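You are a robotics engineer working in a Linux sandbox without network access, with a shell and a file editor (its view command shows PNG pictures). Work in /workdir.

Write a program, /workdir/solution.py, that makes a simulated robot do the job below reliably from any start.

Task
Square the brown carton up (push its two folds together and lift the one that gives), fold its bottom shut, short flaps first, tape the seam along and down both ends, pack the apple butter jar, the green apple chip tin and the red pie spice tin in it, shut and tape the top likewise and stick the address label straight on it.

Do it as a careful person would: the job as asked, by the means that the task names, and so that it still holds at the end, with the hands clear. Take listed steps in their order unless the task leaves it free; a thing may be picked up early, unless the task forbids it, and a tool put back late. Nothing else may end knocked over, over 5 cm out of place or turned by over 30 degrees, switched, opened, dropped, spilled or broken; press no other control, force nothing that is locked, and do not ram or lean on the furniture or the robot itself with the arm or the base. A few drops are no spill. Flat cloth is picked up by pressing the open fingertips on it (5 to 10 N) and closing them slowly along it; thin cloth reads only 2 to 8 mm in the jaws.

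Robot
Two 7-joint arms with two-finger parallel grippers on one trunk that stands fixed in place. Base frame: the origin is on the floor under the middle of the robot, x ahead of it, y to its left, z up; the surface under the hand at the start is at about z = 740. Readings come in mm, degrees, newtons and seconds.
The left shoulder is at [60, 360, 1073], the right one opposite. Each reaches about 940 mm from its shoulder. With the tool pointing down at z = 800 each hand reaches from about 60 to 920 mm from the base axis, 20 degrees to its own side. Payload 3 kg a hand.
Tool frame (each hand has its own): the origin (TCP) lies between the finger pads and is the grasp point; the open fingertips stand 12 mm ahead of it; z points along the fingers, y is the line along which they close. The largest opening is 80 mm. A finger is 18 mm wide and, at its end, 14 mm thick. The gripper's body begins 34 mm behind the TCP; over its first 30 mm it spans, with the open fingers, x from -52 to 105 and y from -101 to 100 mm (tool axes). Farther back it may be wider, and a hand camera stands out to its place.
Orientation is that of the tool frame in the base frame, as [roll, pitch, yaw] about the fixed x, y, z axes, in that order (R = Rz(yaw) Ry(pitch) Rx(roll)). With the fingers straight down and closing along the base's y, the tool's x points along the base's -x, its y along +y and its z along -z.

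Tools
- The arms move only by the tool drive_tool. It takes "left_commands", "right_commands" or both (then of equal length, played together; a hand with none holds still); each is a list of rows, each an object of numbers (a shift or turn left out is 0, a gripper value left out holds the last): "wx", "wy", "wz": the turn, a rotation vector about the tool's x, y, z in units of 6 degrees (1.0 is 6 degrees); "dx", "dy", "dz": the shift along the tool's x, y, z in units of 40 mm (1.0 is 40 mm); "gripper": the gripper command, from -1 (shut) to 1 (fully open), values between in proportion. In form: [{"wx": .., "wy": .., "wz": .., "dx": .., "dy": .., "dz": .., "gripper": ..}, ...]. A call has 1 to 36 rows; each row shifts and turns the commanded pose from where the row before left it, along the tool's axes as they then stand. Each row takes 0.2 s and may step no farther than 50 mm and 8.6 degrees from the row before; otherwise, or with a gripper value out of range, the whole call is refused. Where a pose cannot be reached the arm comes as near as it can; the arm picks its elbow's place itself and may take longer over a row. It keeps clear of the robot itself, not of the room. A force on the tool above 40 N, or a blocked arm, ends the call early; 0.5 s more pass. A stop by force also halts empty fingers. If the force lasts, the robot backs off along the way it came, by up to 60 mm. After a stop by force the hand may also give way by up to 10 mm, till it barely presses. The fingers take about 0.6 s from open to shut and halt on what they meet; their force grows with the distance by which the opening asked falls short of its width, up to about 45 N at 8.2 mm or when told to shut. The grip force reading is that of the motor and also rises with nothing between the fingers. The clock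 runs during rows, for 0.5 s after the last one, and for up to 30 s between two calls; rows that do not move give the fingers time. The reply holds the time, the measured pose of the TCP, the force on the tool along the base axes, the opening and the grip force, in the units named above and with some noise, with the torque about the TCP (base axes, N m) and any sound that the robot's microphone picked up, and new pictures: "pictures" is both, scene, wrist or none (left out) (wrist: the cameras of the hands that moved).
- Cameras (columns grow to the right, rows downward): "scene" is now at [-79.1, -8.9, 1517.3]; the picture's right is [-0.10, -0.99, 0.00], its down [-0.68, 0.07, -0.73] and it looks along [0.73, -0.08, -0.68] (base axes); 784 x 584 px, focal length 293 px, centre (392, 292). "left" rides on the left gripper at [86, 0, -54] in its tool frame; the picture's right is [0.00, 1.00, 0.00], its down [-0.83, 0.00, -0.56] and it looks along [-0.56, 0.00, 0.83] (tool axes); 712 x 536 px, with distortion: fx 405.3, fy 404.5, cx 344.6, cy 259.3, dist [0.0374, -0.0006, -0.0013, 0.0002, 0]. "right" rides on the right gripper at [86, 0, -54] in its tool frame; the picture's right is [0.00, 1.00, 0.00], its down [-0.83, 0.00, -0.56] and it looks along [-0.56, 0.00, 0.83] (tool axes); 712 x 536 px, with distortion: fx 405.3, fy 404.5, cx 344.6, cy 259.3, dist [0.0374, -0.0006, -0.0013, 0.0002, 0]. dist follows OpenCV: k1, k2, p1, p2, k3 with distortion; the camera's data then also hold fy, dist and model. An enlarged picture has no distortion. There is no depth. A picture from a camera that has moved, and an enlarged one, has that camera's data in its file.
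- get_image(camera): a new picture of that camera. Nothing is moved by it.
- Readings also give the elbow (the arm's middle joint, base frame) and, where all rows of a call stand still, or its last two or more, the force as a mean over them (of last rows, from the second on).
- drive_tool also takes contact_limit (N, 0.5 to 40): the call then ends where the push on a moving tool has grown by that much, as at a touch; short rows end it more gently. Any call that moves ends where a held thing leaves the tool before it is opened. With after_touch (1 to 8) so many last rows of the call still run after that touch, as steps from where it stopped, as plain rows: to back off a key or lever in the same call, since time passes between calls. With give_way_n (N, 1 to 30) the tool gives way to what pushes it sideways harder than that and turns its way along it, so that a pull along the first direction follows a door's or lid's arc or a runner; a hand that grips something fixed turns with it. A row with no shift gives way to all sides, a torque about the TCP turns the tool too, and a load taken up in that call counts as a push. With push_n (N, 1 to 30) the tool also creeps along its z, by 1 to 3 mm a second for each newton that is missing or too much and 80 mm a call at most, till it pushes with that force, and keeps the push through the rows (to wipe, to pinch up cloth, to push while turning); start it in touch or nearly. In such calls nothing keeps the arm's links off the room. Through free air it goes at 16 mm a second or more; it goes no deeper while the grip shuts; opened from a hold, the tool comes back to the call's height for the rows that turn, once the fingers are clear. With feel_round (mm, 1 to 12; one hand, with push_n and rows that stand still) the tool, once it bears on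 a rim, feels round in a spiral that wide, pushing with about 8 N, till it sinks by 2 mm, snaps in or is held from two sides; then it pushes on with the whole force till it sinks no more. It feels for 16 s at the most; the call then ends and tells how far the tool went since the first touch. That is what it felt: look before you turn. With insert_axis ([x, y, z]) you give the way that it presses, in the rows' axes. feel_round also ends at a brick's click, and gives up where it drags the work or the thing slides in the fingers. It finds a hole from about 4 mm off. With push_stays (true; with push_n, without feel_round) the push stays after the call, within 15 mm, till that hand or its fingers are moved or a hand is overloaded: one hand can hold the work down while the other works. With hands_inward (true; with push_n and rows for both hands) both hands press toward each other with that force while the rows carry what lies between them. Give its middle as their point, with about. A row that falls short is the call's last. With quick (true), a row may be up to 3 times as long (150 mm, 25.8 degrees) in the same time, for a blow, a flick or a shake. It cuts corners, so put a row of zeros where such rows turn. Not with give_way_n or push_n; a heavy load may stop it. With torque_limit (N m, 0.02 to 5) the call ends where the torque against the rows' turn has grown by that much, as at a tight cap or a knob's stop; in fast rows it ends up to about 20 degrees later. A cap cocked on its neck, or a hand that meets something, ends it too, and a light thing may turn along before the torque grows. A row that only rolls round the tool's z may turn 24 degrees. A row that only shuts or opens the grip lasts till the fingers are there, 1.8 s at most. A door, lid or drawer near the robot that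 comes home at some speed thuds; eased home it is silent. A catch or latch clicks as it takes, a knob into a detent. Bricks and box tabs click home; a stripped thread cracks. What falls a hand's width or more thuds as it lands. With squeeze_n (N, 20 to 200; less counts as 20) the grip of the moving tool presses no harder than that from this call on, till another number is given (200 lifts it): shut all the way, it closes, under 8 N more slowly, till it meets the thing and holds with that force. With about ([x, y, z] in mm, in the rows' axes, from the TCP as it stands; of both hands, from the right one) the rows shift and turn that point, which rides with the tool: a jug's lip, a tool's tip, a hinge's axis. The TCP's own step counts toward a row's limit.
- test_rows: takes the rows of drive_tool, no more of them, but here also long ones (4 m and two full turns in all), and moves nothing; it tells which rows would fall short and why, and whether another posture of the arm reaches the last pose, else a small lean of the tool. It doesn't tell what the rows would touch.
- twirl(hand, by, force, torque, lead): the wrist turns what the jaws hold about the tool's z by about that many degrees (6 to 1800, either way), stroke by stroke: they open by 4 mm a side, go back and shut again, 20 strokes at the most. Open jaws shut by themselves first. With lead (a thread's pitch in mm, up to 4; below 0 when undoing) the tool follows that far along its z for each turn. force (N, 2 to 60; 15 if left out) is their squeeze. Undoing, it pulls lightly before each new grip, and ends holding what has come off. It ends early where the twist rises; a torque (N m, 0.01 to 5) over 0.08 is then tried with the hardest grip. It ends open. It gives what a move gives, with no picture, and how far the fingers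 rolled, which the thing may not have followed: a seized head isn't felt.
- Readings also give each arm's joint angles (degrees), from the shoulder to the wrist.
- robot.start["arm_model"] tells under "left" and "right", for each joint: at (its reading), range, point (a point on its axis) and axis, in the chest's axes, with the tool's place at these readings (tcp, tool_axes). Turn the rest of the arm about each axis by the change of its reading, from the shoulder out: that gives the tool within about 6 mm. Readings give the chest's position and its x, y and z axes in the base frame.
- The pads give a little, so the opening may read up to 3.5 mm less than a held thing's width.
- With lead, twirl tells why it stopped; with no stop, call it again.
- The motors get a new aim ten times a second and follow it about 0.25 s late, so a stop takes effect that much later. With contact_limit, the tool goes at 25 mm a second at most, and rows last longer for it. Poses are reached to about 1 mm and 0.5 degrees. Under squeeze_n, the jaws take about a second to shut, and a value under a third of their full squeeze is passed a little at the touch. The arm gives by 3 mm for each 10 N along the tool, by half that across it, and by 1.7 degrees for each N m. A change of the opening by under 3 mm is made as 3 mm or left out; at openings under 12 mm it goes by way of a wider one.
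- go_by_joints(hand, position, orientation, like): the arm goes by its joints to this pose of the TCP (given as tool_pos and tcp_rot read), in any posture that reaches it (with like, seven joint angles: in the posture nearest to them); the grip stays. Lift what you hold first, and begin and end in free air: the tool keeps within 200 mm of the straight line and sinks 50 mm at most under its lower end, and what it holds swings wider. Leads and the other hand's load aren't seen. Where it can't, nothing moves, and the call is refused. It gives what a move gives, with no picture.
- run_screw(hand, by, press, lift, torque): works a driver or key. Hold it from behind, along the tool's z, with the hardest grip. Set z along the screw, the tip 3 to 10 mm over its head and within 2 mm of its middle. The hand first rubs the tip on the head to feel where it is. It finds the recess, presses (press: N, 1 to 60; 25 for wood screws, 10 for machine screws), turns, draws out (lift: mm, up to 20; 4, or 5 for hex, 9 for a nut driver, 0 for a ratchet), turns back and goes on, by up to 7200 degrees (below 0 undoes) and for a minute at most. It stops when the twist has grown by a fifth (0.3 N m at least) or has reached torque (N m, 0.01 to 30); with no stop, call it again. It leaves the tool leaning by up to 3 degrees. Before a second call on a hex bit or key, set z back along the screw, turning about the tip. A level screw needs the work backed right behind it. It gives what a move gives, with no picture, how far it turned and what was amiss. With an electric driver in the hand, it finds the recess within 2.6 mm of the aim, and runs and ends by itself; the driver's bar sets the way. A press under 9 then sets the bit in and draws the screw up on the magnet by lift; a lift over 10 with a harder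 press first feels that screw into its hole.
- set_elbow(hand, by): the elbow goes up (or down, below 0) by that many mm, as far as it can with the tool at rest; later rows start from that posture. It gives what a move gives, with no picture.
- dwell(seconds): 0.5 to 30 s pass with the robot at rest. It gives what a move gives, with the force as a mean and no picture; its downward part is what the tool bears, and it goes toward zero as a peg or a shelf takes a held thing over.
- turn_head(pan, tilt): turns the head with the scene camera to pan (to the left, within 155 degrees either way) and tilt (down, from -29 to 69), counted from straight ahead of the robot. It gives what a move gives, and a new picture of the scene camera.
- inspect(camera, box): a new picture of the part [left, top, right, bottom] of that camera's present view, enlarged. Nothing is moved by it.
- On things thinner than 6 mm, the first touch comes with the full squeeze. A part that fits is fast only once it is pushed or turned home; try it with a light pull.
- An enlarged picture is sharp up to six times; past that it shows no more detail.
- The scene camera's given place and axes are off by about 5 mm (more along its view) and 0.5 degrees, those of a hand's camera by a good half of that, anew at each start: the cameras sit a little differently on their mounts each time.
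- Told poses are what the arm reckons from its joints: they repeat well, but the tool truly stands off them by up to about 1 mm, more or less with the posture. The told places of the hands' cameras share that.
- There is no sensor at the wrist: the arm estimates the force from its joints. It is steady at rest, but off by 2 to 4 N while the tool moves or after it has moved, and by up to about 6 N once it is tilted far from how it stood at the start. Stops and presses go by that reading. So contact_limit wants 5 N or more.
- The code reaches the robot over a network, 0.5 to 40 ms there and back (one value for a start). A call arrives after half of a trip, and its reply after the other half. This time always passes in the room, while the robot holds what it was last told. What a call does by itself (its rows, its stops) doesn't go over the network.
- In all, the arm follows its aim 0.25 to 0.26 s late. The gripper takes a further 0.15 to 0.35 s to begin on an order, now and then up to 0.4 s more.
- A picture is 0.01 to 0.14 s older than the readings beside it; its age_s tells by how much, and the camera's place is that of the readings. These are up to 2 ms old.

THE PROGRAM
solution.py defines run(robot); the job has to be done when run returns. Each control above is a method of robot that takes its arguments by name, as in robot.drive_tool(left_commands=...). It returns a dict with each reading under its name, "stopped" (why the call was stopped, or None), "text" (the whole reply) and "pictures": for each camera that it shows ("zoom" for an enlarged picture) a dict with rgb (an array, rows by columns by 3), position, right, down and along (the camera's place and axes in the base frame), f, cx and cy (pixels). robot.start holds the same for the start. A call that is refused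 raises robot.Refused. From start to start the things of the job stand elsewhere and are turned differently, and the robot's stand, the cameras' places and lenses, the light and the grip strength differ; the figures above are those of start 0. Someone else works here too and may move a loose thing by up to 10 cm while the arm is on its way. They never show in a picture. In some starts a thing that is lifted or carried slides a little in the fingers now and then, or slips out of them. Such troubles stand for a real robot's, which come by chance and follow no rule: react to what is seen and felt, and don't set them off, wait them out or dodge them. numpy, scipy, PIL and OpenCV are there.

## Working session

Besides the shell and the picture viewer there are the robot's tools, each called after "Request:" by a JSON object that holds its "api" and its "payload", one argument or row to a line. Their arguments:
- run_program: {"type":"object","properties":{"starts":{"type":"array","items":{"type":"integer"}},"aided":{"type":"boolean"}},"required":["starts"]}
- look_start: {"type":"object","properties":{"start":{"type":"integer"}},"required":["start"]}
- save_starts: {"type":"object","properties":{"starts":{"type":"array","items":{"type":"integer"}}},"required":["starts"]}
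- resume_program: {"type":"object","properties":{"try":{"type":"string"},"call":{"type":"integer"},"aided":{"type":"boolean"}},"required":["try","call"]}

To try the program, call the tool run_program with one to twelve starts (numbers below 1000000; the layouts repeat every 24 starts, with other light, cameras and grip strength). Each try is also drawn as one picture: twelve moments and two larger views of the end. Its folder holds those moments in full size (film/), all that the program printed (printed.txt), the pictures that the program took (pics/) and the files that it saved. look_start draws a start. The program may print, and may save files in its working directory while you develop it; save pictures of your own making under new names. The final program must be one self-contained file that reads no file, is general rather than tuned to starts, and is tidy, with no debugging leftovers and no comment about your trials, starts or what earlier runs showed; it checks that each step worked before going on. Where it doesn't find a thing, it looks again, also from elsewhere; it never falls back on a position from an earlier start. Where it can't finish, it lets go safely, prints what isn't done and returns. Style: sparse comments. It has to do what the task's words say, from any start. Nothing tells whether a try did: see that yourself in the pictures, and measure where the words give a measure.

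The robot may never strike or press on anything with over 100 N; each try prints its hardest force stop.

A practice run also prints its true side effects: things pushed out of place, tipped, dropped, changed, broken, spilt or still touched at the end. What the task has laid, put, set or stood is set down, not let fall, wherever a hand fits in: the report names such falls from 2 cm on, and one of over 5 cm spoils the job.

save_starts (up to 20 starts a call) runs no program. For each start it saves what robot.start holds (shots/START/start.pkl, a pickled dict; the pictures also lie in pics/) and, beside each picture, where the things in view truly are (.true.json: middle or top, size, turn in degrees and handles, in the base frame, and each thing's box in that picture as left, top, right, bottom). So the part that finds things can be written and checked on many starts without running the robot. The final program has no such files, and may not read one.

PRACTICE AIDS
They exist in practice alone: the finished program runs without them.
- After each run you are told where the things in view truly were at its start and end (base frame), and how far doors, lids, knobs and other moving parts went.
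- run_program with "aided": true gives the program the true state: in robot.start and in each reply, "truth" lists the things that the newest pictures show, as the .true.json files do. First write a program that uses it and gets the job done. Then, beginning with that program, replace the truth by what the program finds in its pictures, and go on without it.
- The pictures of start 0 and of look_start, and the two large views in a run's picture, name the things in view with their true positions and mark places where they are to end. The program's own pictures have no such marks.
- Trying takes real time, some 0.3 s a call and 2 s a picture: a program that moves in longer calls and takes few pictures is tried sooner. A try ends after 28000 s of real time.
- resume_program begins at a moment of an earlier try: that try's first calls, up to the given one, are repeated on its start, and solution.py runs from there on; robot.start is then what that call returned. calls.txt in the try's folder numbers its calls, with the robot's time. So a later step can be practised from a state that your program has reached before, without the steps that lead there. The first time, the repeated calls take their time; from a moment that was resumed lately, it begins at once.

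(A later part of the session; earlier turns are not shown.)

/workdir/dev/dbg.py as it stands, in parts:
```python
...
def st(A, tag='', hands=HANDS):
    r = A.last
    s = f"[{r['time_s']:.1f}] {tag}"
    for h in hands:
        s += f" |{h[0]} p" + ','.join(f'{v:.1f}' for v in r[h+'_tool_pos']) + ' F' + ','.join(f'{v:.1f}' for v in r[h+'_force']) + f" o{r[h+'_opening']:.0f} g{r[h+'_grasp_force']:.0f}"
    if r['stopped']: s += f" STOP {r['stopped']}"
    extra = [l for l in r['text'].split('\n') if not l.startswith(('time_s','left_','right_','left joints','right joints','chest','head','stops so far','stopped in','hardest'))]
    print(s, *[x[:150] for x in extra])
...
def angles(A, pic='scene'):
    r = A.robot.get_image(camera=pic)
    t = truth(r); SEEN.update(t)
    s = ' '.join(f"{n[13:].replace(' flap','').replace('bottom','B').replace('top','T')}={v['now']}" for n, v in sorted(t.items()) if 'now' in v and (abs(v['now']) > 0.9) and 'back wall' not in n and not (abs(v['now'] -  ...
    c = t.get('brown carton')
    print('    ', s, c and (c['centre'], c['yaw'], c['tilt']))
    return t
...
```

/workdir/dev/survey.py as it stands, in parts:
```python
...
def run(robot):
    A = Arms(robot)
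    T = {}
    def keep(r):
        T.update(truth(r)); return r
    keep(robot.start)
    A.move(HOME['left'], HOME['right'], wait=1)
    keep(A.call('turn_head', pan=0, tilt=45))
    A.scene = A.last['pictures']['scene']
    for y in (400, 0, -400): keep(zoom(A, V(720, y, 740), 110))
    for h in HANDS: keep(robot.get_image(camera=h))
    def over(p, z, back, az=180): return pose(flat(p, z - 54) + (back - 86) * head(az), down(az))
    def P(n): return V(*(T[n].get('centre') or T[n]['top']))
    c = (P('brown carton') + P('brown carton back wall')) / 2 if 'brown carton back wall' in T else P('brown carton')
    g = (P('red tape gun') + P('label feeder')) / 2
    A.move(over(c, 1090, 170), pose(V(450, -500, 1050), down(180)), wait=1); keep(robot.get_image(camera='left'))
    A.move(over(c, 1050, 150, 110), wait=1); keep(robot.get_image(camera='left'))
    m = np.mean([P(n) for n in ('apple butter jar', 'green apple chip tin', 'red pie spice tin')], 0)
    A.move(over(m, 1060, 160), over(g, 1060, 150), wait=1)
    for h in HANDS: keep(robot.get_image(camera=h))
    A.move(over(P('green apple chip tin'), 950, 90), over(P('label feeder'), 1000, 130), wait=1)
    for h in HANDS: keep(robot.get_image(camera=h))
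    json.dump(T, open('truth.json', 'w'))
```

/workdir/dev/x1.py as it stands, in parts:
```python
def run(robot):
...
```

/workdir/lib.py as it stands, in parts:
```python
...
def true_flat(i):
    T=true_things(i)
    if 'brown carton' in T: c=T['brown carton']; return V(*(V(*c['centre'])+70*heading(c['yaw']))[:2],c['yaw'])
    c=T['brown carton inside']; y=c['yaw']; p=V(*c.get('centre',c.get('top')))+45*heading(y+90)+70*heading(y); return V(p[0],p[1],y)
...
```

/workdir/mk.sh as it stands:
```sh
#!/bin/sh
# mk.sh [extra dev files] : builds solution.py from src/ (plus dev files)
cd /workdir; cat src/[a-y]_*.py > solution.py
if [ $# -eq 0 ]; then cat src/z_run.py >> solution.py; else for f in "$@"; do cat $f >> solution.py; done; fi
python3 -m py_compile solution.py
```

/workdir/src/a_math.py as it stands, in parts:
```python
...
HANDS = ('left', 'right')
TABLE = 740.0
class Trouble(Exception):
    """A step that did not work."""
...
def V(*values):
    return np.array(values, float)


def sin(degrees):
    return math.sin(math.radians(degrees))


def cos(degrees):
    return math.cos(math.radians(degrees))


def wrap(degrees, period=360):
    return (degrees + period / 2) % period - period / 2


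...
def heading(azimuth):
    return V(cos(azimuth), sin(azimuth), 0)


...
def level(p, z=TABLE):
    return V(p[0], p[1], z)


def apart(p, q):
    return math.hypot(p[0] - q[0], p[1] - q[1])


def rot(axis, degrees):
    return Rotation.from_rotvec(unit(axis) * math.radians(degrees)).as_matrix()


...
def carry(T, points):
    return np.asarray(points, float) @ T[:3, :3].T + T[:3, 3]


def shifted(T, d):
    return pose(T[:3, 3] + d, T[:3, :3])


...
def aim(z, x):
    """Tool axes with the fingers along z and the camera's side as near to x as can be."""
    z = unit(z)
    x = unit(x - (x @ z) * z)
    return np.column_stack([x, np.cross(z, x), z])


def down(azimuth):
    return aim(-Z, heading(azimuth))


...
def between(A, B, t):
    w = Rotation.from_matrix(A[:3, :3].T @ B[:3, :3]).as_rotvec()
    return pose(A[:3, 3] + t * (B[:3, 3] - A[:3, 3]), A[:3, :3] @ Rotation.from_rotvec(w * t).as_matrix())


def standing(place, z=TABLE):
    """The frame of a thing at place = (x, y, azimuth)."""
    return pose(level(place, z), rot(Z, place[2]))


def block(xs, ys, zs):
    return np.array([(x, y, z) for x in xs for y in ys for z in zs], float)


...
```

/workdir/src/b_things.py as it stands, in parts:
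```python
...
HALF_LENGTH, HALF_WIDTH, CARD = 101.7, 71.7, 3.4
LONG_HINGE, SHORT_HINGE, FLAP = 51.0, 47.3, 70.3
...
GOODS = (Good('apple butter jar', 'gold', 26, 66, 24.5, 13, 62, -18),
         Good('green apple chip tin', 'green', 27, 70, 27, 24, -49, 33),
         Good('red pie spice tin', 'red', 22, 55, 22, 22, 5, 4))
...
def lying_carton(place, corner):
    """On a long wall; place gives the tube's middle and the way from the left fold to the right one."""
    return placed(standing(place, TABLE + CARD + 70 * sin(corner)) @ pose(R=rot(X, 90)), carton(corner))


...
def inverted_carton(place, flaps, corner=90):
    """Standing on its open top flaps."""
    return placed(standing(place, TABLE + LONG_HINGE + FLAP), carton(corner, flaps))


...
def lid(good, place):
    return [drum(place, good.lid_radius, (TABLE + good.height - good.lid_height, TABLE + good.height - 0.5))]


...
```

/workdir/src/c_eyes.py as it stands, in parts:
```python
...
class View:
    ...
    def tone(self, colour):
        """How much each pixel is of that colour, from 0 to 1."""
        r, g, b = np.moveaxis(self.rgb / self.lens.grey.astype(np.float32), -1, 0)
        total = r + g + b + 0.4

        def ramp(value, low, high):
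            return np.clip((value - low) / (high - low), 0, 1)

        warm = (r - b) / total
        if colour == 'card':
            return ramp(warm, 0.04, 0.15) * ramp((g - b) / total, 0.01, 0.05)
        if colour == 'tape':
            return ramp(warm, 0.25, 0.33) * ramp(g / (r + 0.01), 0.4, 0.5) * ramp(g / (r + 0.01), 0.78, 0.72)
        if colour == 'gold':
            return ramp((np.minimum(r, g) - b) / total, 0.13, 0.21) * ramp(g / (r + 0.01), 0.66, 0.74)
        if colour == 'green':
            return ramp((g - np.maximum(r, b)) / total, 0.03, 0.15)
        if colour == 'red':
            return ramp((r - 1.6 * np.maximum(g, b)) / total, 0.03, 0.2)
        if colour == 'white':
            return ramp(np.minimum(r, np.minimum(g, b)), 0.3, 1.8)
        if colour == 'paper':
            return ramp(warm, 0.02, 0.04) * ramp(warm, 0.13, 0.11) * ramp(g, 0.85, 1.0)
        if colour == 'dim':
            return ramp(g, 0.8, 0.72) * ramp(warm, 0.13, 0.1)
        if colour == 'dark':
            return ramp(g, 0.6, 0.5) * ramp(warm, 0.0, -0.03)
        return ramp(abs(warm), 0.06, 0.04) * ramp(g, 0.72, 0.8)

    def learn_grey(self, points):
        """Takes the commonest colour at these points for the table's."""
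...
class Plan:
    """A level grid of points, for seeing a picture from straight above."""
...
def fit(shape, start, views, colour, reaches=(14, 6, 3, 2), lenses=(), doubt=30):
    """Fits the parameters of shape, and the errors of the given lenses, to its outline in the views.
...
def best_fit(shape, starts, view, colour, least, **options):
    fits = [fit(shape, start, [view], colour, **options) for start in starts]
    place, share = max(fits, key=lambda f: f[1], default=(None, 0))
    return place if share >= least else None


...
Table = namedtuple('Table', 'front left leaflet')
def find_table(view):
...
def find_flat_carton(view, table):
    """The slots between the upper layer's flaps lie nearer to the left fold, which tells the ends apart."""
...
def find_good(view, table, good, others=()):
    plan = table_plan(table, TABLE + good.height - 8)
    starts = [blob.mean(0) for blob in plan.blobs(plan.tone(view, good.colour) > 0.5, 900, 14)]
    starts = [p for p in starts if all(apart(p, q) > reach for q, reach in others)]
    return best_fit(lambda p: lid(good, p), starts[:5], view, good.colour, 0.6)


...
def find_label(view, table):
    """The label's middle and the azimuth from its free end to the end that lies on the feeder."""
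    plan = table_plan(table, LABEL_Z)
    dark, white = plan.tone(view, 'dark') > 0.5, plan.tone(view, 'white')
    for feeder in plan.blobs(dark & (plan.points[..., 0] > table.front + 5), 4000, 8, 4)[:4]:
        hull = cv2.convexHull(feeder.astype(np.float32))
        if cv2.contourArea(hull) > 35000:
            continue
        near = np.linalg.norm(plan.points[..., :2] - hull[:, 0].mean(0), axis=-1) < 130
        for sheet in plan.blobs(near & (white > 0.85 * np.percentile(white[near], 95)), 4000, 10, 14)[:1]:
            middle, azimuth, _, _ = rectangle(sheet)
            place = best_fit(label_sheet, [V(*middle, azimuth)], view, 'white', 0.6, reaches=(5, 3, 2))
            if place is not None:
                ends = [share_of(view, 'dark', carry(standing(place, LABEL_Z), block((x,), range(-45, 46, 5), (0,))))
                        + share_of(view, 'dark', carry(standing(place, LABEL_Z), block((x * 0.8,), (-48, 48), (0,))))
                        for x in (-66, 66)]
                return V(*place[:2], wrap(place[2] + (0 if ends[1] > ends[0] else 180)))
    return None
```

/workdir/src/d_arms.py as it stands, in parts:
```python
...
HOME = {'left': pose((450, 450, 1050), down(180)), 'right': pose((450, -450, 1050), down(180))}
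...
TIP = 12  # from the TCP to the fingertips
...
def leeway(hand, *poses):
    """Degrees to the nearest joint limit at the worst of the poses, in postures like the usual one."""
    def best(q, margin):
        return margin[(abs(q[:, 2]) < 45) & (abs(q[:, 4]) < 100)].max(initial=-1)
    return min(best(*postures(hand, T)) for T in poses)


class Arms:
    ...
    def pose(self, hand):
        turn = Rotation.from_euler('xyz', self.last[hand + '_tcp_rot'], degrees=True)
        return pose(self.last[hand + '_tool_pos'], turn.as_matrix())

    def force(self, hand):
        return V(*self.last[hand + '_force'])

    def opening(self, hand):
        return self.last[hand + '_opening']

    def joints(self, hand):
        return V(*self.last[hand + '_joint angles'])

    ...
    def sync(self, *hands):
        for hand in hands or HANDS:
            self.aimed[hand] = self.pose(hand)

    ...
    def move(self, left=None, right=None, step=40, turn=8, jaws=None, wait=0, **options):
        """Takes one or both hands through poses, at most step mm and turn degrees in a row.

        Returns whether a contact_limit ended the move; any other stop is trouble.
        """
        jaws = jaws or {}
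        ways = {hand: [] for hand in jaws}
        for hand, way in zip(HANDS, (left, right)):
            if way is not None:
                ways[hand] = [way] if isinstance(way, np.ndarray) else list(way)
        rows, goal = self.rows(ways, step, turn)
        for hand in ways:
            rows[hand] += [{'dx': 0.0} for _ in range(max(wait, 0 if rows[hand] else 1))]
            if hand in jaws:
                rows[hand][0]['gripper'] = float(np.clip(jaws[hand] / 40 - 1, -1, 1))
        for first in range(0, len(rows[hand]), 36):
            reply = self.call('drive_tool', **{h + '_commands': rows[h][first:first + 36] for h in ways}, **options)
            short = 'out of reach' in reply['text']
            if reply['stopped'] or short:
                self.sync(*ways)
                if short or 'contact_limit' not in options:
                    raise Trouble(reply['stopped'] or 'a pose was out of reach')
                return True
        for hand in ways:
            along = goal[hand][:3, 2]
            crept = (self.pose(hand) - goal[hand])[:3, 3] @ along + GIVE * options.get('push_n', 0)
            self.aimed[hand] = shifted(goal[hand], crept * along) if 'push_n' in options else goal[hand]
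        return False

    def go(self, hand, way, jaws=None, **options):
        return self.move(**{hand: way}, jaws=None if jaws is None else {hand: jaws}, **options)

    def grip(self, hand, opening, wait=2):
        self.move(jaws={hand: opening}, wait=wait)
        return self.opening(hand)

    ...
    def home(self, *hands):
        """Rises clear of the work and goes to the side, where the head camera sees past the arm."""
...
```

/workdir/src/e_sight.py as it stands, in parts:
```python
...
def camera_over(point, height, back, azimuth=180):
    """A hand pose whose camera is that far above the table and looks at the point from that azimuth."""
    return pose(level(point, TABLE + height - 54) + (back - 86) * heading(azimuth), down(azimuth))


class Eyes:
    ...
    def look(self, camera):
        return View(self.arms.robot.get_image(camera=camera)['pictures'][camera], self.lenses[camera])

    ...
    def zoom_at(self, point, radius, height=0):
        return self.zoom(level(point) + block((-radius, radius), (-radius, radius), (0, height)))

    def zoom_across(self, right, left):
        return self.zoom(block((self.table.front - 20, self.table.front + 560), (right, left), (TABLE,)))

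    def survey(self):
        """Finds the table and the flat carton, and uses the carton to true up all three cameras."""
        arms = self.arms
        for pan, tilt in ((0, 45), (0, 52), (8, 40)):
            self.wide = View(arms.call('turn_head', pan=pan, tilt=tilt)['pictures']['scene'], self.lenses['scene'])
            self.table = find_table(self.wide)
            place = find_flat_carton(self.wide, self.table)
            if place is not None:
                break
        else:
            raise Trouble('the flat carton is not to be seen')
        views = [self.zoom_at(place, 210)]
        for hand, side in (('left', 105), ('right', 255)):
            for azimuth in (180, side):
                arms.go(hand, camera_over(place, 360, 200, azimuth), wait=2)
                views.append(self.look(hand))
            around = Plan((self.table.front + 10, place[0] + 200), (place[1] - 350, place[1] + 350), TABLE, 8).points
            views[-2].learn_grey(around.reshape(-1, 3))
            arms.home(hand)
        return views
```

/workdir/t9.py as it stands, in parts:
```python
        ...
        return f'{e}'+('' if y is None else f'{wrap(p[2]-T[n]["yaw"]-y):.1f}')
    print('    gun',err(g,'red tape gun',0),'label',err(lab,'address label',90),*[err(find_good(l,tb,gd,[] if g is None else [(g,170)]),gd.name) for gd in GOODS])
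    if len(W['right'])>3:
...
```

```bash
cd /workdir; python3 - <<'EOF'
s=open('src/c_eyes.py').read()
s=s.replace("return ramp(g, 0.6, 0.5) * ramp(warm, 0.0, -0.03)","return ramp(g, 0.6, 0.5) * ramp(warm, 0.015, -0.015)")
s=s.replace("table.front + 5), 4000, 8, 4)[:4]","table.front + 5), 3000, 8, 6)[:4]")
open('src/c_eyes.py','w').write(s)

s=open('src/e_sight.py').read()
s=s[:s.index('    def survey')]+'''    def look_over(self, hand, point, height, back, azimuth=180):
        self.arms.go(hand, camera_over(point, height, back, azimuth), jaws=80, wait=2)
        return self.look(hand)

    def survey(self):
        """Finds the table and the flat carton, and uses the carton to true up all three cameras."""
        for pan, tilt in ((0, 45), (0, 52), (8, 40)):
            reply = self.arms.call('turn_head', pan=pan, tilt=tilt)
            self.wide = View(reply['pictures']['scene'], self.lenses['scene'])
            self.table = find_table(self.wide)
            place = find_flat_carton(self.wide, self.table)
            if place is not None:
                break
        else:
            raise Trouble('the flat carton is not to be seen')
        views = [self.zoom_at(place, 210)]
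        around = Plan((self.table.front + 10, place[0] + 200), (place[1] - 350, place[1] + 350), TABLE, 8).points
        for hand, side in (('left', 105), ('right', 255)):
            views += [self.look_over(hand, place, 360, 200, azimuth) for azimuth in (180, side)]
            views[-2].learn_grey(around.reshape(-1, 3))
            self.arms.home(hand)
        lenses = list(self.lenses.values())
        place, share = fit(flat_carton, place, views, 'card', (28, 14, 6, 3, 2, 2), lenses)
        if share < 0.7:
            for lens in lenses:
                lens.error = np.zeros(6)
            raise Trouble('the cameras do not agree on where the carton lies')
        self.table = find_table(self.wide)
        return place

    def search(self, name, finder, hand):
        """Looks for a thing with the head, and then from above with that hand."""
        table, side = self.table, 1 if hand == 'left' else -1
        self.arms.home()
        halves = [(-150, table.left), (table.left - 1300, 0)][::side]
        for half in halves:
            place = finder(self.zoom_across(*half), table)
            if place is not None:
                return place
        for y in (500, 250, 0):
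            place = finder(self.look_over(hand, (min(table.front + 230, 760), side * y), 380, 230), table)
            if place is not None:
                self.arms.home(hand)
                return place
        raise Trouble(f'the {name} is not to be seen')
'''
open('src/e_sight.py','w').write(s)
EOF
cat > src/f_job.py <<'EOF'


# ---------------------------------------------------------------- the job's state

Site = namedtuple('Site', 'work flat shelf')


class Job:
    def __init__(self, robot):
        self.arms = Arms(robot)
        self.eyes = Eyes(self.arms)
        self.goods = {}  # those that stand on the table
        self.box = self.gun = self.label = self.site = None

    def attempt(self, step, *arguments, tries=3):
        """Repeats a step, which looks afresh each time, until it works."""
        for tries_left in reversed(range(tries)):
            try:
                return step(self, *arguments)
            except Trouble as trouble:
                if not tries_left:
                    raise
                print(f'Trying again: {trouble}')
                self.arms.let_go()

    def locate_good(self, good):
        others = [(self.gun, 170)]
        self.goods[good] = self.eyes.search(good.name, lambda view, table: find_good(view, table, good, others), 'left')

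    def locate_flat_carton(self):
        self.arms.home()
        place = find_flat_carton(self.eyes.zoom_at(self.box, 230), self.eyes.table)
        self.box = self.eyes.search('flat carton', find_flat_carton, 'left') if place is None else place

    def locate_box(self, name, shape, extra=(), doubt=(), above=0):
        """Fits the carton's place, and any extra parameters of its shape, near where it should be."""
        self.arms.home()
        views = [self.eyes.zoom_at(self.box, 150, 260)]
        options = dict(doubt=V(30, 30, 15, *doubt))
        for shifts in ([(0, 0)], [(x, y) for x in (-70, 0, 70) for y in (-70, 0, 70)]):
            starts = [V(*self.box + V(*shift, 0), *extra) for shift in shifts]
            found = best_fit(shape, starts, views[0], 'card', 0.62, reaches=(30, 20, 10, 5, 3, 2), **options)
            if found is not None:
                break
        else:
            raise Trouble(f'the carton is not seen {name}')
        if above:
            views.append(self.eyes.look_over('left', found, above, 170, found[2] + 180))
            found, _ = fit(shape, found, views, 'card', (5, 3, 2), **options)
        self.box = found[:3]
        return found[3:], views


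def look_round(job):
    """Finds everything and picks the places to work at."""
    eyes = job.eyes
    job.arms.home()
    job.box = eyes.survey()
    job.gun = eyes.search('tape gun', find_gun, 'right')
    job.label = eyes.search('address label', find_label, 'right')
    for good in GOODS:
        job.locate_good(good)
    feeder_side = feeder_outline(job.label)[:, 1].max()
    table = eyes.table
    free_to = table.front + 380 if table.leaflet is None else table.leaflet[:, 0].min()
    x = max(table.front + 90, min(610, free_to - 225))
    flat = V(x, max(40, feeder_side + 305), -90)
    # This turn of the seam leaves the taping arm the most room in its joints.
    work = V(x, max(10, feeder_side + 130), np.interp(x, (550, 610, 640), (8, 1, -3)))
    job.site = Site(work, flat, max(flat[1] + 335, job.box[1] + 250))


# ---------------------------------------------------------------- the jar and the tins

HAND_POINTS = np.vstack([block((-9, 9), (-54, -40, 40, 54), (TIP,)), block((-9, 9), (-66, 66), (-9,)),
                         block((-28, 28), range(-102, 103, 17), (-37,)), block((-52,), (-20, 20), (-45,)),
                         block((50, 68, 86), (-13, 13), (-37,)), block((105,), (-13, 13), (-52,))])
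FIRM, SHALLOW = 18, 4  # how far under a good's top the TCP holds it


def clasp(place, z, azimuth, tilt):
    """A hand pose with the camera toward the azimuth; a positive tilt raises the camera."""
    side = heading(azimuth)
    return pose(level(place, z), aim(sin(tilt) * side - cos(tilt) * Z, side))


def best_clasp(good, goods, tilts, depth):
    """The left hand's grasp that keeps clearest of the other goods and of its joints' limits, or None."""
    options = []
    for tilt in tilts:
        for azimuth in range(75, 256, 15):
            T = clasp(goods[good], TABLE + good.height - depth, azimuth, tilt)
            points = carry(T, HAND_POINTS)
            room = min([apart(p, place) - other.radius for other, place in goods.items() if other != good
                        for p in points[points[:, 2] < TABLE + other.height + 8]], default=50)
            margin = leeway('left', T, shifted(T, 110 * Z)) if room > 7 else -1
            if margin > 5:
                options.append((min(room, 25) + min(margin, 25) - 0.3 * abs(tilt) - 0.04 * abs(azimuth - 180), tilt, T))
    return max(options, key=lambda option: option[0])[1:] if options else None


def packable(good, goods):
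    return best_clasp(good, goods, [good.tilt], SHALLOW) is not None


def holds(arms, good):
    return abs(arms.opening('left') + 1.5 - 2 * good.lid_radius) < 6


def take_good(job, good, T):
    arms, top = job.arms, TABLE + good.height
    arms.go('left', [shifted(T, 130 * Z), pose(level(T[:3, 3], top + 50), T[:3, :3])], jaws=80)
    arms.go('left', pose(level(T[:3, 3], top + 26), T[:3, :3]), step=15, wait=2)
    place = best_fit(lambda p: lid(good, p), [T[:2, 3]], job.eyes.look('left'), good.colour, 0.4, reaches=(10, 5, 3))
    if place is None or apart(place, T[:3, 3]) > 10:
        raise Trouble(f'the {good.name} is not where it was')
    T = pose(level(place, T[2, 3]), T[:3, :3])
    if arms.go('left', T, step=10, wait=1, contact_limit=9):
        raise Trouble(f'the fingers struck the {good.name}')
    arms.grip('left', 0)
    if not holds(arms, good):
        raise Trouble(f'the fingers missed the {good.name}')
    return T


def shelf_place(job, good):
    """A free place beside the working area from which this good, and those already there, can be packed."""
    table, shelf = job.eyes.table, job.site.shelf
    near = max(table.front + 50, 480)
    spots = block(np.arange(near, 810, 20), np.arange(shelf, table.left - 45, 20), (0,))[:, :2]
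    for spot in sorted(spots, key=lambda p: p[0] + 0.7 * p[1]):
        goods = {**job.goods, good: spot}
        if all(apart(spot, place) > 95 for other, place in goods.items() if other != good):
            if all(packable(other, goods) for other in goods if other == good or shelved(job, other)):
                return spot
    raise Trouble(f'there is no room to put the {good.name} aside')


def shelved(job, good):
    return job.goods[good][1] > job.site.shelf - 8 and packable(good, job.goods)


def put_one_aside(job):
    arms = job.arms
    for good in GOODS:
        job.locate_good(good)
    for good in sorted(GOODS, key=lambda g: -g.tilt):
        grasp = None if shelved(job, good) else best_clasp(good, job.goods, (0, -15, -25, -35, -42), FIRM)
        if grasp is not None:
            break
    else:
        if all(shelved(job, good) for good in GOODS):
            return
        raise Trouble('the goods stand so that the hand cannot take them')
    tilt, T = grasp
    spot = shelf_place(job, good)
    release = best_clasp(good, {**job.goods, good: spot}, [tilt], FIRM)
    if release is None:
        raise Trouble(f'the {good.name} cannot be set down aside')
    T, U = take_good(job, good, T), release[1]
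    arms.go('left', [shifted(T, 92 * Z), shifted(U, 92 * Z), shifted(U, 22 * Z)], step=28)
    if not holds(arms, good):
        raise Trouble(f'the {good.name} slipped out of the fingers')
    arms.go('left', U, step=5, wait=1, contact_limit=7)
    arms.grip('left', 80)
    arms.go('left', shifted(U, 110 * Z), step=25)
    job.goods[good] = spot


def make_room(job):
    for _ in range(6):
        if all(shelved(job, good) for good in GOODS):
            return
        job.attempt(put_one_aside)
    raise Trouble('the goods are still in the way')
EOF
cat > src/g_square.py <<'EOF'


# ---------------------------------------------------------------- squaring the carton up

def slide_carton(job):
    """Draws the flat carton, with two fingertips on it, to where both hands get at its folds."""
    arms, goal = job.arms, job.site.flat
    for _ in range(5):
        job.locate_flat_carton()
        turn = np.clip(wrap(goal[2] - job.box[2]), -110, 110)
        if apart(job.box, goal) < 12 and abs(turn) < 5:
            return
        T = pose(level(job.box, TABLE + 23), down(180 - turn / 2))
        arms.go('left', [shifted(T, 120 * Z), shifted(T, 12 * Z)], jaws=80)
        arms.go('left', shifted(T, -6 * Z), step=4)
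        arms.go('left', [], wait=4, push_n=12)
        arms.sync('left')
        T = arms.aimed['left']
        way = [T] * 3 + [pose(V(T[0, 3], goal[1], T[2, 3]), T[:3, :3]), pose(level(goal, T[2, 3]), down(180 + turn / 2))]
        arms.go('left', way, step=12, turn=4, push_n=12)
        arms.sync('left')
        arms.go('left', shifted(arms.aimed['left'], 120 * Z), wait=2)
        arms.sync('left')
        job.box = V(*goal[:2], job.box[2] + turn)
    raise Trouble('the flat carton does not follow the fingers')


class Folds:
    """Hand poses at the lying carton: u runs along the wall on the table, from its middle to the right."""
    LEFT_TIP, OPENING = V(-9, 0, TIP), 36

    def __init__(self, arms, place, corner):
        self.arms, self.right = arms, heading(place[2])
        self.ahead = np.cross(Z, self.right)
        self.origin = level(place) - 70 * cos(corner) * self.right

    def left_at(self, u, z, lean=0):
        R = aim(rot(self.ahead, -lean) @ -Z, -self.right)
        return pose(self.origin + u * self.right + z * Z - R @ self.LEFT_TIP, R)

    def right_tip(self, finger):
        return V(0, finger * self.OPENING / 2, TIP)

    def right_at(self, u, z, lean=20, finger=-1):
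        R = aim(rot(self.ahead, lean) @ -Z, -self.ahead)
        return pose(self.origin + u * self.right + z * Z - R @ self.right_tip(finger), R)

    def where(self, hand, tip):
        p = carry(self.arms.pose(hand), tip) - self.origin
        return p @ self.right, p[2]

    def squeeze(self):
        return (self.arms.force('right') - self.arms.force('left')) @ self.right / 2


def open_carton(job):
    """Pushes the two folds together and lifts the right one; ends with the right hand on its wall."""
    arms = job.arms
    folds = Folds(arms, job.box, 2)
    arms.move(folds.left_at(-114, 130), folds.right_at(254, 130), jaws={'left': 45, 'right': folds.OPENING})
    arms.move(folds.left_at(-114, 30), folds.right_at(254, 35), step=30)
    arms.move(folds.left_at(-114, 1.5), folds.right_at(254, 6), step=6, wait=2)
    idle, inward = folds.squeeze(), 12
    for _ in range(8):
        arms.move(folds.left_at(inward - 114, 1.5), folds.right_at(254 - inward, 6), step=3, wait=2)
        if folds.squeeze() - idle > 30:
            break
        inward += min(8, (33 - folds.squeeze() + idle) * 0.42)
    else:
        raise Trouble('the folds do not push back')
    left, right = folds.where('left', folds.LEFT_TIP)[0], folds.where('right', folds.right_tip(-1))[0]
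    give = (inward - 114 - left + right - 254 + inward) / 2

    def follow(legs, **options):
        """Each leg: the corner's angle, the fingers' preload, the left end's rise and the left hand's lean."""
        lefts = [folds.left_at(left + 140 * (1 - cos(corner)) - 4 * sin(corner) + 200 * (1 - cos(rise)) + preload,
                               1.5 + 200 * sin(rise), lean) for corner, preload, rise, lean in legs]
        rights = [folds.right_at(right - preload, max(6, 140 * sin(corner) - 1)) for corner, preload, _, _ in legs]
        arms.move(lefts, rights, **options)

    follow([(6, give, 0, 0), (10, give, 0, 0), (14, give * 0.8, 0, 0), (20, give * 0.45, 0, 0)], step=5)
    follow([(30, 4, 0, 0), (40, 2, 0, 0), (48, 1, 0, 0), (54, 1, 2, 14), (62, 1, 4, 27), (72, 0, 7, 38),
            (80, 0, 7, 40), (88, 0, 7, 40)], step=7, turn=4)
    T = arms.aimed['right']
    arms.go('right', [T] * 4 + [shifted(T, -15 * folds.right)], step=4, push_n=17, push_stays=True)
    T = arms.aimed['left']
    arms.go('left', [shifted(T, -15 * folds.right), shifted(T, 20 * Z - 45 * folds.right)], step=8)
    arms.go('left', [shifted(T, 130 * Z - 110 * folds.right), HOME['left']])
    return folds


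def overbend(job, folds, seconds):
    """Leans the walls well past upright and holds them there, since card springs back."""
    arms, tip = job.arms, folds.right_tip(1)
    arms.go('right', shifted(arms.aimed['right'], -25 * folds.right), step=5, push_n=14)
    foot = folds.where('right', tip)[0] - 140 * cos(104)

    def on_corner(corner, dz, lean=4):
        return folds.right_at(foot + 140 * cos(corner), 140 * sin(corner) + dz, lean, 1)

    arms.go('right', [on_corner(110, 5, 14), on_corner(117, 4, 8), on_corner(125, 4), on_corner(133, 4)], step=7)
    arms.go('right', [], wait=8, push_n=9, push_stays=True)
    arms.call('dwell', seconds=seconds)
    u, z = folds.where('right', tip)
    foot, dz = u - 140 * cos(135), z - 140 * sin(135)
    arms.go('right', [on_corner(corner, dz - 2) for corner in (128, 120, 112, 105, 97, 90)] + [on_corner(90, dz + 12)], step=7)
    arms.go('right', [on_corner(90, dz + 90), HOME['right']], wait=2)
    arms.sync()
    job.box = V(*(folds.origin + (foot - 100) * folds.right)[:2], job.box[2])


def locate_lying(job, corner=90):
    (corner,), _ = job.locate_box('opened up', lambda p: lying_carton(p[:3], p[3]), (corner,), (20,))
    return corner


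def square_up(job):
    slide_carton(job)
    overbend(job, open_carton(job), 15)
    corner = locate_lying(job)
    if abs(corner - 90) > 8:
        raise Trouble(f'the carton stands at {corner:.0f} degrees, not square')


def hang_by_flap(job, hinge, way):
    """Pinches a level flap whose hinge lies along `way` from the hand, lifts the carton and lets it hang."""
    arms = job.arms
    R = aim(cos(20) * way - sin(20) * Z, np.cross(Z, way))
    T = pose(hinge - 47 * R[:, 2], R)
    arms.go('left', [shifted(T, 70 * Z - 70 * R[:, 2]), shifted(T, -55 * R[:, 2])], jaws=78)
    arms.go('left', T, step=15)
    if not 1 < arms.grip('left', 0, wait=3) < 7:
        raise Trouble('the fingers missed the flap')
    return T


def stand_bottom_up(job):
    arms, work = job.arms, job.site.work
    corner = locate_lying(job)
    right = heading(job.box[2])
    ahead = np.cross(Z, right)
    T = hang_by_flap(job, level(job.box, TABLE + 145) + 70 * cos(corner) * right - LONG_HINGE * ahead, ahead)
    hanging = pose(level(job.box, TABLE + 290), down(90))
    U = pose(level(work, TABLE + 223) + HALF_WIDTH * heading(work[2] + 90), down(work[2] + 180))
    arms.go('left', [shifted(T, 50 * Z), between(shifted(T, 130 * Z), hanging, 0.5), hanging, shifted(U, 45 * Z)], step=25, turn=6)
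    arms.go('left', U, step=8, wait=2)
    arms.grip('left', 30)
    arms.go('left', shifted(U, 60 * Z), step=15)
    job.box = work.copy()
EOF
python3 - <<'EOF'
s=open('/workdir/src/b_things.py').read()
s+='''

def feeder_outline(label):
    return carry(standing(label), block((-34, 86), (-59, 59), (0,)))
'''
open('/workdir/src/b_things.py','w').write(s)
s=open('/workdir/src/d_arms.py').read()
s+='''
    def let_go(self):
        """Sets down whatever a hand holds, opens both and takes them clear."""
        self.sync()
        for hand in HANDS:
            T = self.aimed[hand]
            if self.last[hand + '_grasp_force'] > 12 and self.opening(hand) > 1.2:
                self.go(hand, pose(level(T[:3, 3], TABLE + 35), T[:3, :3]), step=5, contact_limit=6)
                self.grip(hand, self.opening(hand) + 20)
            if apart(T[:3, 3], HOME[hand][:3, 3]) > 20:
                self.go(hand, shifted(self.aimed[hand], 30 * Z), step=10)
        self.home()
'''
open('/workdir/src/d_arms.py','w').write(s)
EOF
cat > dev/log.py <<'EOF'


# ---- dev logging
import json as _json, traceback as _tb
np.set_printoptions(precision=1, suppress=True, linewidth=200)
SEEN = {}
LOG = open('log.txt', 'w')
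def log(*a): print(*a, file=LOG, flush=True)
def both(*a): print(*a); log(*a)
class Spy:
    def __init__(self, robot): self.r, self.n, self.start, self.t = robot, 0, robot.start, 0
    def __getattr__(self, name):
        def f(**kw):
            r = getattr(self.r, name)(**kw); self.n += 1; self.t = r.get('time_s', self.t)
            T = {t['name']: t for t in r.get('truth', [])}
            who = [f'{x.name}:{x.lineno}' for x in _tb.extract_stack()[:-1] if x.name not in ('call', 'move', 'go', 'grip', 'look', 'zoom', 'zoom_at', 'attempt', 'run', '<module>', '_run_code', '_run_module_as_main', 'run_path', '_run_module_code')][-2:]
            s = f'{self.n + BASE} [{self.t:.1f}] {name[:5]} ' + '>'.join(who)
            if name in ('inspect', 'get_image'):
                SEEN.clear(); SEEN.update(T)
                c = T.get('brown carton')
                s += ' ' + ' '.join(f"{n[13:].replace(' flap','').replace('bottom','B').replace('top','T')}={v['now']}" for n, v in sorted(T.items()) if 'now' in v and abs(v['now']) > .9 and 'back wall' not in n) + (f" {c['centre']} {c['yaw']} {c['tilt']}" if c else '')
            elif name != 'test_rows':
                for h in HANDS:
                    if h + '_commands' in kw or kw.get('hand') == h or name == 'dwell':
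                        s += f" |{h[0]} p" + ','.join(f'{v:.1f}' for v in r[h+'_tool_pos']) + ' F' + ','.join(f'{v:.1f}' for v in r[h+'_force']) + f" o{r[h+'_opening']:.1f} g{r[h+'_grasp_force']:.0f} q" + ','.join(f'{v:.0f}' for v in r[h+'_joint angles'])
                if r['stopped']: s += f" STOP {r['stopped']}"
                s += ' ' + ' '.join(l[:170] for l in r['text'].split('\n') if not l.startswith(('time_s','left_','right_','left joints','right joints','chest','head','stops so far','stopped in','hardest')))
            log(s)
            return r
        return f
def dump(job, name, n):
    d = dict(lenses={k: (l.grey.tolist(), l.error.tolist()) for k, l in job.eyes.lenses.items()},
             table=[float(job.eyes.table.front), float(job.eyes.table.left), None if job.eyes.table.leaflet is None else job.eyes.table.leaflet.tolist()],
             goods={g.name: list(map(float, p)) for g, p in job.goods.items()}, site=[job.site.work.tolist(), job.site.flat.tolist(), float(job.site.shelf)],
             call=n, stage=name, **{k: getattr(job, k).tolist() for k in ('box', 'gun', 'label')})
    _json.dump(d, open(f'state_{name}.json', 'w'))
def restore(job, d):
    for k, (g, e) in d['lenses'].items(): job.eyes.lenses[k].grey, job.eyes.lenses[k].error = V(*g), V(*e)
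    t = d['table']; job.eyes.table = Table(t[0], t[1], None if t[2] is None else np.array(t[2]))
    job.goods = {g: V(*d['goods'][g.name]) for g in GOODS if g.name in d['goods']}
    job.site = Site(V(*d['site'][0]), V(*d['site'][1]), d['site'][2])
    for k in ('box', 'gun', 'label'): setattr(job, k, V(*d[k]))
    job.eyes.wide = job.eyes.look('scene')
_locate_box = Job.locate_box
def _logged_box(self, name, *a, **k):
    r = _locate_box(self, name, *a, **k); log('      box', name, self.box, r[0]); return r
Job.locate_box = _logged_box
def run_stages(robot, stages, state=None, last=None):
    spy = Spy(robot); job = Job(spy)
    if state:
        restore(job, state); stages = stages[[n for n, _ in stages].index(state['stage']) + 1:]
    for name, f in stages:
        try: f(job)
        except Trouble as t:
            both(f'FAILED {name} at call {spy.n + BASE}: {t}'); log(_tb.format_exc()); return job
        dump(job, name, spy.n + BASE); log(f'== {name} done, call {spy.n + BASE}, t={spy.t:.0f} box {job.box}')
        if name == last: break
    both(f'done to {name}, call {spy.n + BASE}')
    return job
EOF
cat > dev/stages.py <<'EOF'
def _open0(job): job.locate_box('bottom up', lambda p: inverted_carton(p[:3], p[3:7], p[7]), (0,0,0,0,90), (5,5,5,5,4), above=470)
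STAGES = [('look', lambda j: j.attempt(look_round)), ('room', make_room), ('square', lambda j: j.attempt(square_up, tries=1)),
          ('stand', lambda j: j.attempt(stand_bottom_up, tries=1)), ('see', _open0)]
EOF
cat > go.sh <<'EOF'
#!/bin/sh
# go.sh [last stage|-] [state json] : dev build
cd /workdir
{ if [ -n "$2" ]; then echo "STATE = _json.loads('''$(cat $2)''')"; else echo "STATE = None"; fi
  echo "BASE = STATE['call'] if STATE else 0"
  echo "def run(robot): run_stages(robot, STAGES, STATE, '$1')"; } > dev/_tail.py
./mk.sh dev/log.py dev/stages.py dev/_tail.py
[ -n "$2" ] && grep -o '"call": [0-9]*' $2; true
EOF
chmod +x go.sh; ./go.sh -; python3 t9.py 0 1 2 3 4 5 6 7 8 9 10 11 | grep gun
```

```text
    gun ?[ 733.  -524.7   -7. ] label [0.5 0.8]0.2 [-1.1 -1.2] [-0.5 -0.7] [-2.6 -0.6]
    close gun ?[ 732.4 -525.9   -7. ] label [ 0.2 -0.2]0.4 [0.7 0.5]
    gun ?[ 781.5 -526.5   10.4] label [ 2.3 -0.2]-0.1 [ 0.2 -1. ] [ 0.5 -1.3] [-1.1 -1. ]
    close gun ?[ 778.3 -526.3    9.9] label [-0.1 -1. ]-0.0 [0.9 0.5]
    gun ?[ 784.5 -414.    -2.2] label [0.4 0.8]-0.1 [ 0.3 -0.9] [ 0.1 -2. ] [-1.8 -1.5]
    close gun ?[ 783.9 -415.6   -2.2] label [ 0.4 -0.6]0.1 [0.4 0.1]
    gun [1.5 0.2]0.2 label [1.  0.3]-0.1 [ 0.7 -1.5] [ 0.6 -1.3] [-1.5 -1.6]
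    close gun [ 0.3 -0.9]-0.0 label [-0.  -1.6]0.0 [0.1 1.2]
    gun ?[ 832.2 -488.6   13.4] label [2.3 0.8]-0.2 [-0.6 -0.8] [-1.1 -1.3] [-2.3 -1. ]
    close gun ?[ 829.1 -489.    13.3] label [0.7 0.1]0.0 [0.9 1. ]
    gun ?[ 727.2 -375.4    9.9] label [0.1 0.2]-0.3 [ 2.5 -1.4] [ 2.7 -2.1] [-1.1 -2.2]
    close gun ?[ 729.  -376.1    9.7] label [ 0.6 -0.5]-0.3 [-0.7 -1.1]
    gun [2.  0.9]0.4 label [0.9 0.1]-0.4 [-0.3 -1.8] [-1.5 -1.8] [-3.5 -2.6]
    close gun [-0.3  0.2]0.4 label [-0.8 -0.4]-0.3 [ 1.1 -0.5]
    gun ?[ 788.1 -338.8   -1.2] label [1.3 1.6]-0.6 [-0.2 -1.8] [ 0.4 -0. ] [-0.  -0.8]
    close gun ?[ 787.5 -340.9   -1.2] label [ 1.1 -0.2]-0.5 [0.2 0.7]
    gun ?[ 904.2 -456.8   -5.4] label [-0.4  1.6]-0.3 [ 1.6 -0.8] [ 1.1 -1. ] [ 0. -2.]
    gun [-0.3  1.5]-0.3 label [0.2 1.4]-0.1 [0.3 0. ] [-0.1 -1.2] [-1.3 -0.8]
    close gun [-1.9 -0.6]-0.5 label [-1.2 -1. ]-0.1 [-0.   0.3]
    gun ?[ 719.6 -473.3   22. ] label [0.4 0.4]0.1 [-0.7 -0.7] [-0.6 -0.7] [-1.5 -1.5]
    gun [1.  1.7]0.6 label [0.7 1.8]0.1 [-1.4  0.3] [-0.1 -0.3] [-2.3 -0.1]
    close gun [0.  1.2]0.3 label [0.5 1.3]0.0 [1.2 0.7]
```

Request:
{"api": "run_program", "payload": {
  "starts": [0,7,8],
  "aided": true
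}}

```text
start 0: the program ran to its end; ended at 167 s after 105 calls; force stops 1, the hardest at 46 N; side effects: none; picture: runs/041_start0/film.png
truly, at the start (base frame, mm): brown carton middle [646.0, -33.0, 742.0], turned -85.0 degrees; apple butter jar middle [726.0, 272.0, 773.0], turned 1.0 degrees; brown carton inside top [601.0, -38.0, 813.0], turned -85.0 degrees; green apple chip tin middle [732.0, 158.0, 775.0], turned -71.0 degrees; red pie spice tin middle [810.0, 46.0, 767.0], turned 113.0 degrees; address label middle [626.0, -371.0, 815.0], turned -71.0 degrees; brown carton back bottom flap middle [573.0, -181.0, 751.0], turned to 0.0 degrees (shut 90.0, open 0.0); label feeder middle [650.0, -362.0, 777.0], turned -71.0 degrees; brown carton back wall middle [659.0, -173.0, 751.0], turned to 178.0 degrees (shut 90.0, open 0.0); brown carton left bottom flap middle [561.0, -11.0, 748.0], turned to 0.0 degrees (shut 90.0, open 0.0); brown carton left wall middle [643.0, -3.0, 748.0], turned to 2.0 degrees (shut 90.0, open 0.0); brown carton front bottom flap middle [560.0, -42.0, 742.0], turned to 0.0 degrees (shut 90.0, open 0.0); brown carton back top flap middle [745.0, -164.0, 751.0], turned to 0.0 degrees (shut 90.0, open 0.0); brown carton left top flap middle [725.0, 5.0, 748.0], turned to 0.0 degrees (shut 90.0, open 0.0); brown carton front top flap middle [731.0, -25.0, 742.0], turned to 0.0 degrees (shut 90.0, open 0.0)
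truly, at the end (base frame, mm): brown carton middle [612.0, 64.0, 752.0], turned -89.0 degrees; apple butter jar middle [758.0, 374.0, 773.0], turned 1.0 degrees; brown carton inside top [562.0, 62.0, 820.0], turned -89.0 degrees; green apple chip tin middle [558.0, 375.0, 775.0], turned -41.0 degrees; red pie spice tin middle [660.0, 373.0, 767.0], turned 82.0 degrees; address label middle [626.0, -371.0, 815.0], turned -71.0 degrees; brown carton left wall middle [611.0, 94.0, 759.0], turned to 2.0 degrees (shut 90.0, open 0.0); brown carton left top flap middle [693.0, 95.0, 764.0], turned to 0.2 degrees (shut 90.0, open 0.0); brown carton left bottom flap middle [528.0, 93.0, 753.0], turned to 0.1 degrees (shut 90.0, open 0.0); brown carton back wall middle [613.0, -76.0, 757.0], turned to 178.0 degrees (shut 90.0, open 0.0); brown carton front top flap middle [698.0, 65.0, 757.0], turned to -0.3 degrees (shut 90.0, open 0.0); brown carton front bottom flap middle [525.0, 63.0, 746.0], turned to -0.1 degrees (shut 90.0, open 0.0); brown carton back top flap middle [699.0, -75.0, 763.0], turned to 0.5 degrees (shut 90.0, open 0.0); brown carton right bottom flap middle [532.0, -107.0, 745.0], turned to 0.0 degrees (shut 90.0, open 0.0); brown carton back bottom flap middle [527.0, -77.0, 751.0], turned to 0.3 degrees (shut 90.0, open 0.0); label feeder middle [650.0, -362.0, 777.0], turned -71.0 degrees
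truly, parts that move: brown carton back bottom flap turns from 90 (shut) to 0 (open) degrees: 0 at the start, 0 to 0.3 on the way, 0.3 at the end; brown carton back wall turns from 90 (shut) to 0 (open) degrees: 178 at the start, 178 to 178 on the way, 178 at the end; brown carton left bottom flap turns from 90 (shut) to 0 (open) degrees: 0 at the start, 0 to 0.1 on the way, 0.1 at the end; brown carton left wall turns from 90 (shut) to 0 (open) degrees: 2 at the start, 2 to 2 on the way, 2 at the end; brown carton front bottom flap turns from 90 (shut) to 0 (open) degrees: 0 at the start, -0.1 to 0 on the way, -0.1 at the end; brown carton back top flap turns from 90 (shut) to 0 (open) degrees: 0 at the start, 0 to 0.5 on the way, 0.5 at the end; brown carton left top flap turns from 90 (shut) to 0 (open) degrees: 0 at the start, 0 to 0.2 on the way, 0.2 at the end; brown carton front top flap turns from 90 (shut) to 0 (open) degrees: 0 at the start, -0.3 to 0 on the way, -0.3 at the end
Trying again: the red pie spice tin is not where it was
FAILED square at call 105: stopped in row 16 (right hand): the force on the tool passed its limit at 46 N (the readings are from after the stop); the commanded pose is now the measured one

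start 7: the program ran to its end; ended at 216 s after 122 calls; force stops 0; side effects: none; picture: runs/041_start7/film.png
truly, at the start (base frame, mm): brown carton middle [697.0, 163.0, 742.0], turned -79.0 degrees; apple butter jar middle [721.0, 322.0, 773.0], turned -121.0 degrees; brown carton inside top [653.0, 155.0, 813.0], turned -79.0 degrees; green apple chip tin middle [851.0, 395.0, 775.0], turned -155.0 degrees; red pie spice tin middle [554.0, 312.0, 767.0], turned -173.0 degrees; address label middle [579.0, -167.0, 815.0], turned -86.0 degrees; brown carton left bottom flap middle [611.0, 178.0, 748.0], turned to 0.0 degrees (shut 90.0, open 0.0); brown carton left wall middle [692.0, 193.0, 748.0], turned to 2.0 degrees (shut 90.0, open 0.0); brown carton front bottom flap middle [612.0, 148.0, 742.0], turned to 0.0 degrees (shut 90.0, open 0.0); label feeder middle [605.0, -166.0, 777.0], turned -86.0 degrees; brown carton left top flap middle [773.0, 208.0, 748.0], turned to 0.0 degrees (shut 90.0, open 0.0); brown carton back bottom flap middle [638.0, 10.0, 751.0], turned to 0.0 degrees (shut 90.0, open 0.0); brown carton right bottom flap middle [647.0, -19.0, 744.0], turned to -0.0 degrees (shut 90.0, open 0.0); brown carton front top flap middle [782.0, 179.0, 742.0], turned to 0.0 degrees (shut 90.0, open 0.0)
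truly, at the end (base frame, mm): brown carton middle [603.0, -43.0, 861.0], turned 1.0 degrees; apple butter jar middle [657.0, 538.0, 773.0], turned -121.0 degrees; brown carton inside top [601.0, 29.0, 906.0], turned 1.0 degrees; green apple chip tin middle [557.0, 540.0, 775.0], turned -155.0 degrees; red pie spice tin middle [560.0, 637.0, 767.0], turned 127.0 degrees; address label middle [579.0, -167.0, 815.0], turned -86.0 degrees; brown carton left bottom flap middle [504.0, 27.0, 944.0], turned to -0.0 degrees (shut 90.0, open 0.0); brown carton front bottom flap middle [603.0, -43.0, 948.0], turned to 0.0 degrees (shut 90.0, open 0.0); brown carton back bottom flap middle [609.0, 101.0, 948.0], turned to 0.0 degrees (shut 90.0, open 0.0); brown carton right bottom flap middle [708.0, 31.0, 944.0], turned to -0.0 degrees (shut 90.0, open 0.0); brown carton left wall middle [504.0, 27.0, 861.0], turned to 86.4 degrees (shut 90.0, open 0.0); brown carton back wall middle [609.0, 101.0, 861.0], turned to 93.6 degrees (shut 90.0, open 0.0); brown carton right wall middle [708.0, 31.0, 861.0], turned to 86.4 degrees (shut 90.0, open 0.0); brown carton left top flap middle [504.0, 27.0, 779.0], turned to -0.0 degrees (shut 90.0, open 0.0); brown carton front top flap middle [603.0, -42.0, 775.0], turned to 1.3 degrees (shut 90.0, open 0.0); brown carton back top flap middle [609.0, 101.0, 775.0], turned to 0.0 degrees (shut 90.0, open 0.0)
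truly, parts that move: brown carton left bottom flap turns from 90 (shut) to 0 (open) degrees: 0 at the start, 0 to 0 on the way, -0 at the end; brown carton left wall turns from 90 (shut) to 0 (open) degrees: 2 at the start, 2 to 135 on the way, 86.4 at the end; brown carton front bottom flap turns from 90 (shut) to 0 (open) degrees: 0 at the start, 0 to 0 on the way, 0 at the end; brown carton left top flap turns from 90 (shut) to 0 (open) degrees: 0 at the start, 0 to 0 on the way, -0 at the end; brown carton back bottom flap turns from 90 (shut) to 0 (open) degrees: 0 at the start, -9.2 to 0 on the way, 0 at the end; brown carton right bottom flap turns from 90 (shut) to 0 (open) degrees: -0 at the start, -0 to -0 on the way, -0 at the end; brown carton front top flap turns from 90 (shut) to 0 (open) degrees: 0 at the start, 0 to 1.3 on the way, 1.3 at the end; brown carton back wall turns from 90 (shut) to 0 (open) degrees: 178 at the start, 45 to 178 on the way, 93.6 at the end
done to see, call 122

start 8: the program ran to its end; ended at 87 s after 74 calls; force stops 0; side effects: none; picture: runs/041_start8/film.png
truly, at the start (base frame, mm): brown carton middle [676.0, 35.0, 742.0], turned -95.0 degrees; apple butter jar middle [713.0, 202.0, 773.0], turned -156.0 degrees; brown carton inside top [631.0, 38.0, 813.0], turned -95.0 degrees; green apple chip tin middle [920.0, 117.0, 775.0], turned 140.0 degrees; red pie spice tin middle [721.0, 314.0, 767.0], turned 102.0 degrees; address label middle [704.0, -290.0, 815.0], turned -91.0 degrees; brown carton right bottom flap middle [579.0, -128.0, 744.0], turned to -0.0 degrees (shut 90.0, open 0.0); brown carton back bottom flap middle [578.0, -97.0, 751.0], turned to 0.0 degrees (shut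 90.0, open 0.0); brown carton back wall middle [664.0, -105.0, 751.0], turned to 178.0 degrees (shut 90.0, open 0.0); label feeder middle [730.0, -290.0, 777.0], turned -91.0 degrees; brown carton left bottom flap middle [596.0, 72.0, 748.0], turned to 0.0 degrees (shut 90.0, open 0.0); brown carton left wall middle [678.0, 65.0, 748.0], turned to 2.0 degrees (shut 90.0, open 0.0); brown carton back top flap middle [750.0, -112.0, 751.0], turned to 0.0 degrees (shut 90.0, open 0.0); brown carton front bottom flap middle [590.0, 42.0, 742.0], turned to 0.0 degrees (shut 90.0, open 0.0); brown carton left top flap middle [760.0, 57.0, 748.0], turned to 0.0 degrees (shut 90.0, open 0.0); brown carton front top flap middle [762.0, 27.0, 742.0], turned to 0.0 degrees (shut 90.0, open 0.0)
truly, at the end (base frame, mm): brown carton middle [676.0, 35.0, 742.0], turned -95.0 degrees; apple butter jar middle [704.0, 412.0, 773.0], turned -156.0 degrees; brown carton inside top [631.0, 38.0, 813.0], turned -95.0 degrees; green apple chip tin middle [920.0, 117.0, 775.0], turned 140.0 degrees; red pie spice tin middle [604.0, 410.0, 767.0], turned 132.0 degrees; address label middle [704.0, -290.0, 815.0], turned -91.0 degrees; label feeder middle [730.0, -290.0, 777.0], turned -91.0 degrees
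truly, parts that move: brown carton right bottom flap turns from 90 (shut) to 0 (open) degrees: -0 at the start, -0 to -0 on the way, -0 at the end; brown carton back bottom flap turns from 90 (shut) to 0 (open) degrees: 0 at the start, 0 to 0 on the way, 0 at the end; brown carton back wall turns from 90 (shut) to 0 (open) degrees: 178 at the start, 178 to 178 on the way, 178 at the end; brown carton left bottom flap turns from 90 (shut) to 0 (open) degrees: 0 at the start, 0 to 0 on the way, 0 at the end; brown carton left wall turns from 90 (shut) to 0 (open) degrees: 2 at the start, 2 to 2 on the way, 2 at the end; brown carton back top flap turns from 90 (shut) to 0 (open) degrees: 0 at the start, 0 to 0 on the way, 0 at the end; brown carton front bottom flap turns from 90 (shut) to 0 (open) degrees: 0 at the start, 0 to 0 on the way, 0 at the end; brown carton left top flap turns from 90 (shut) to 0 (open) degrees: 0 at the start, 0 to 0 on the way, 0 at the end
Trying again: the goods stand so that the hand cannot take them
Trying again: the goods stand so that the hand cannot take them
FAILED room at call 74: the goods stand so that the hand cannot take them
```

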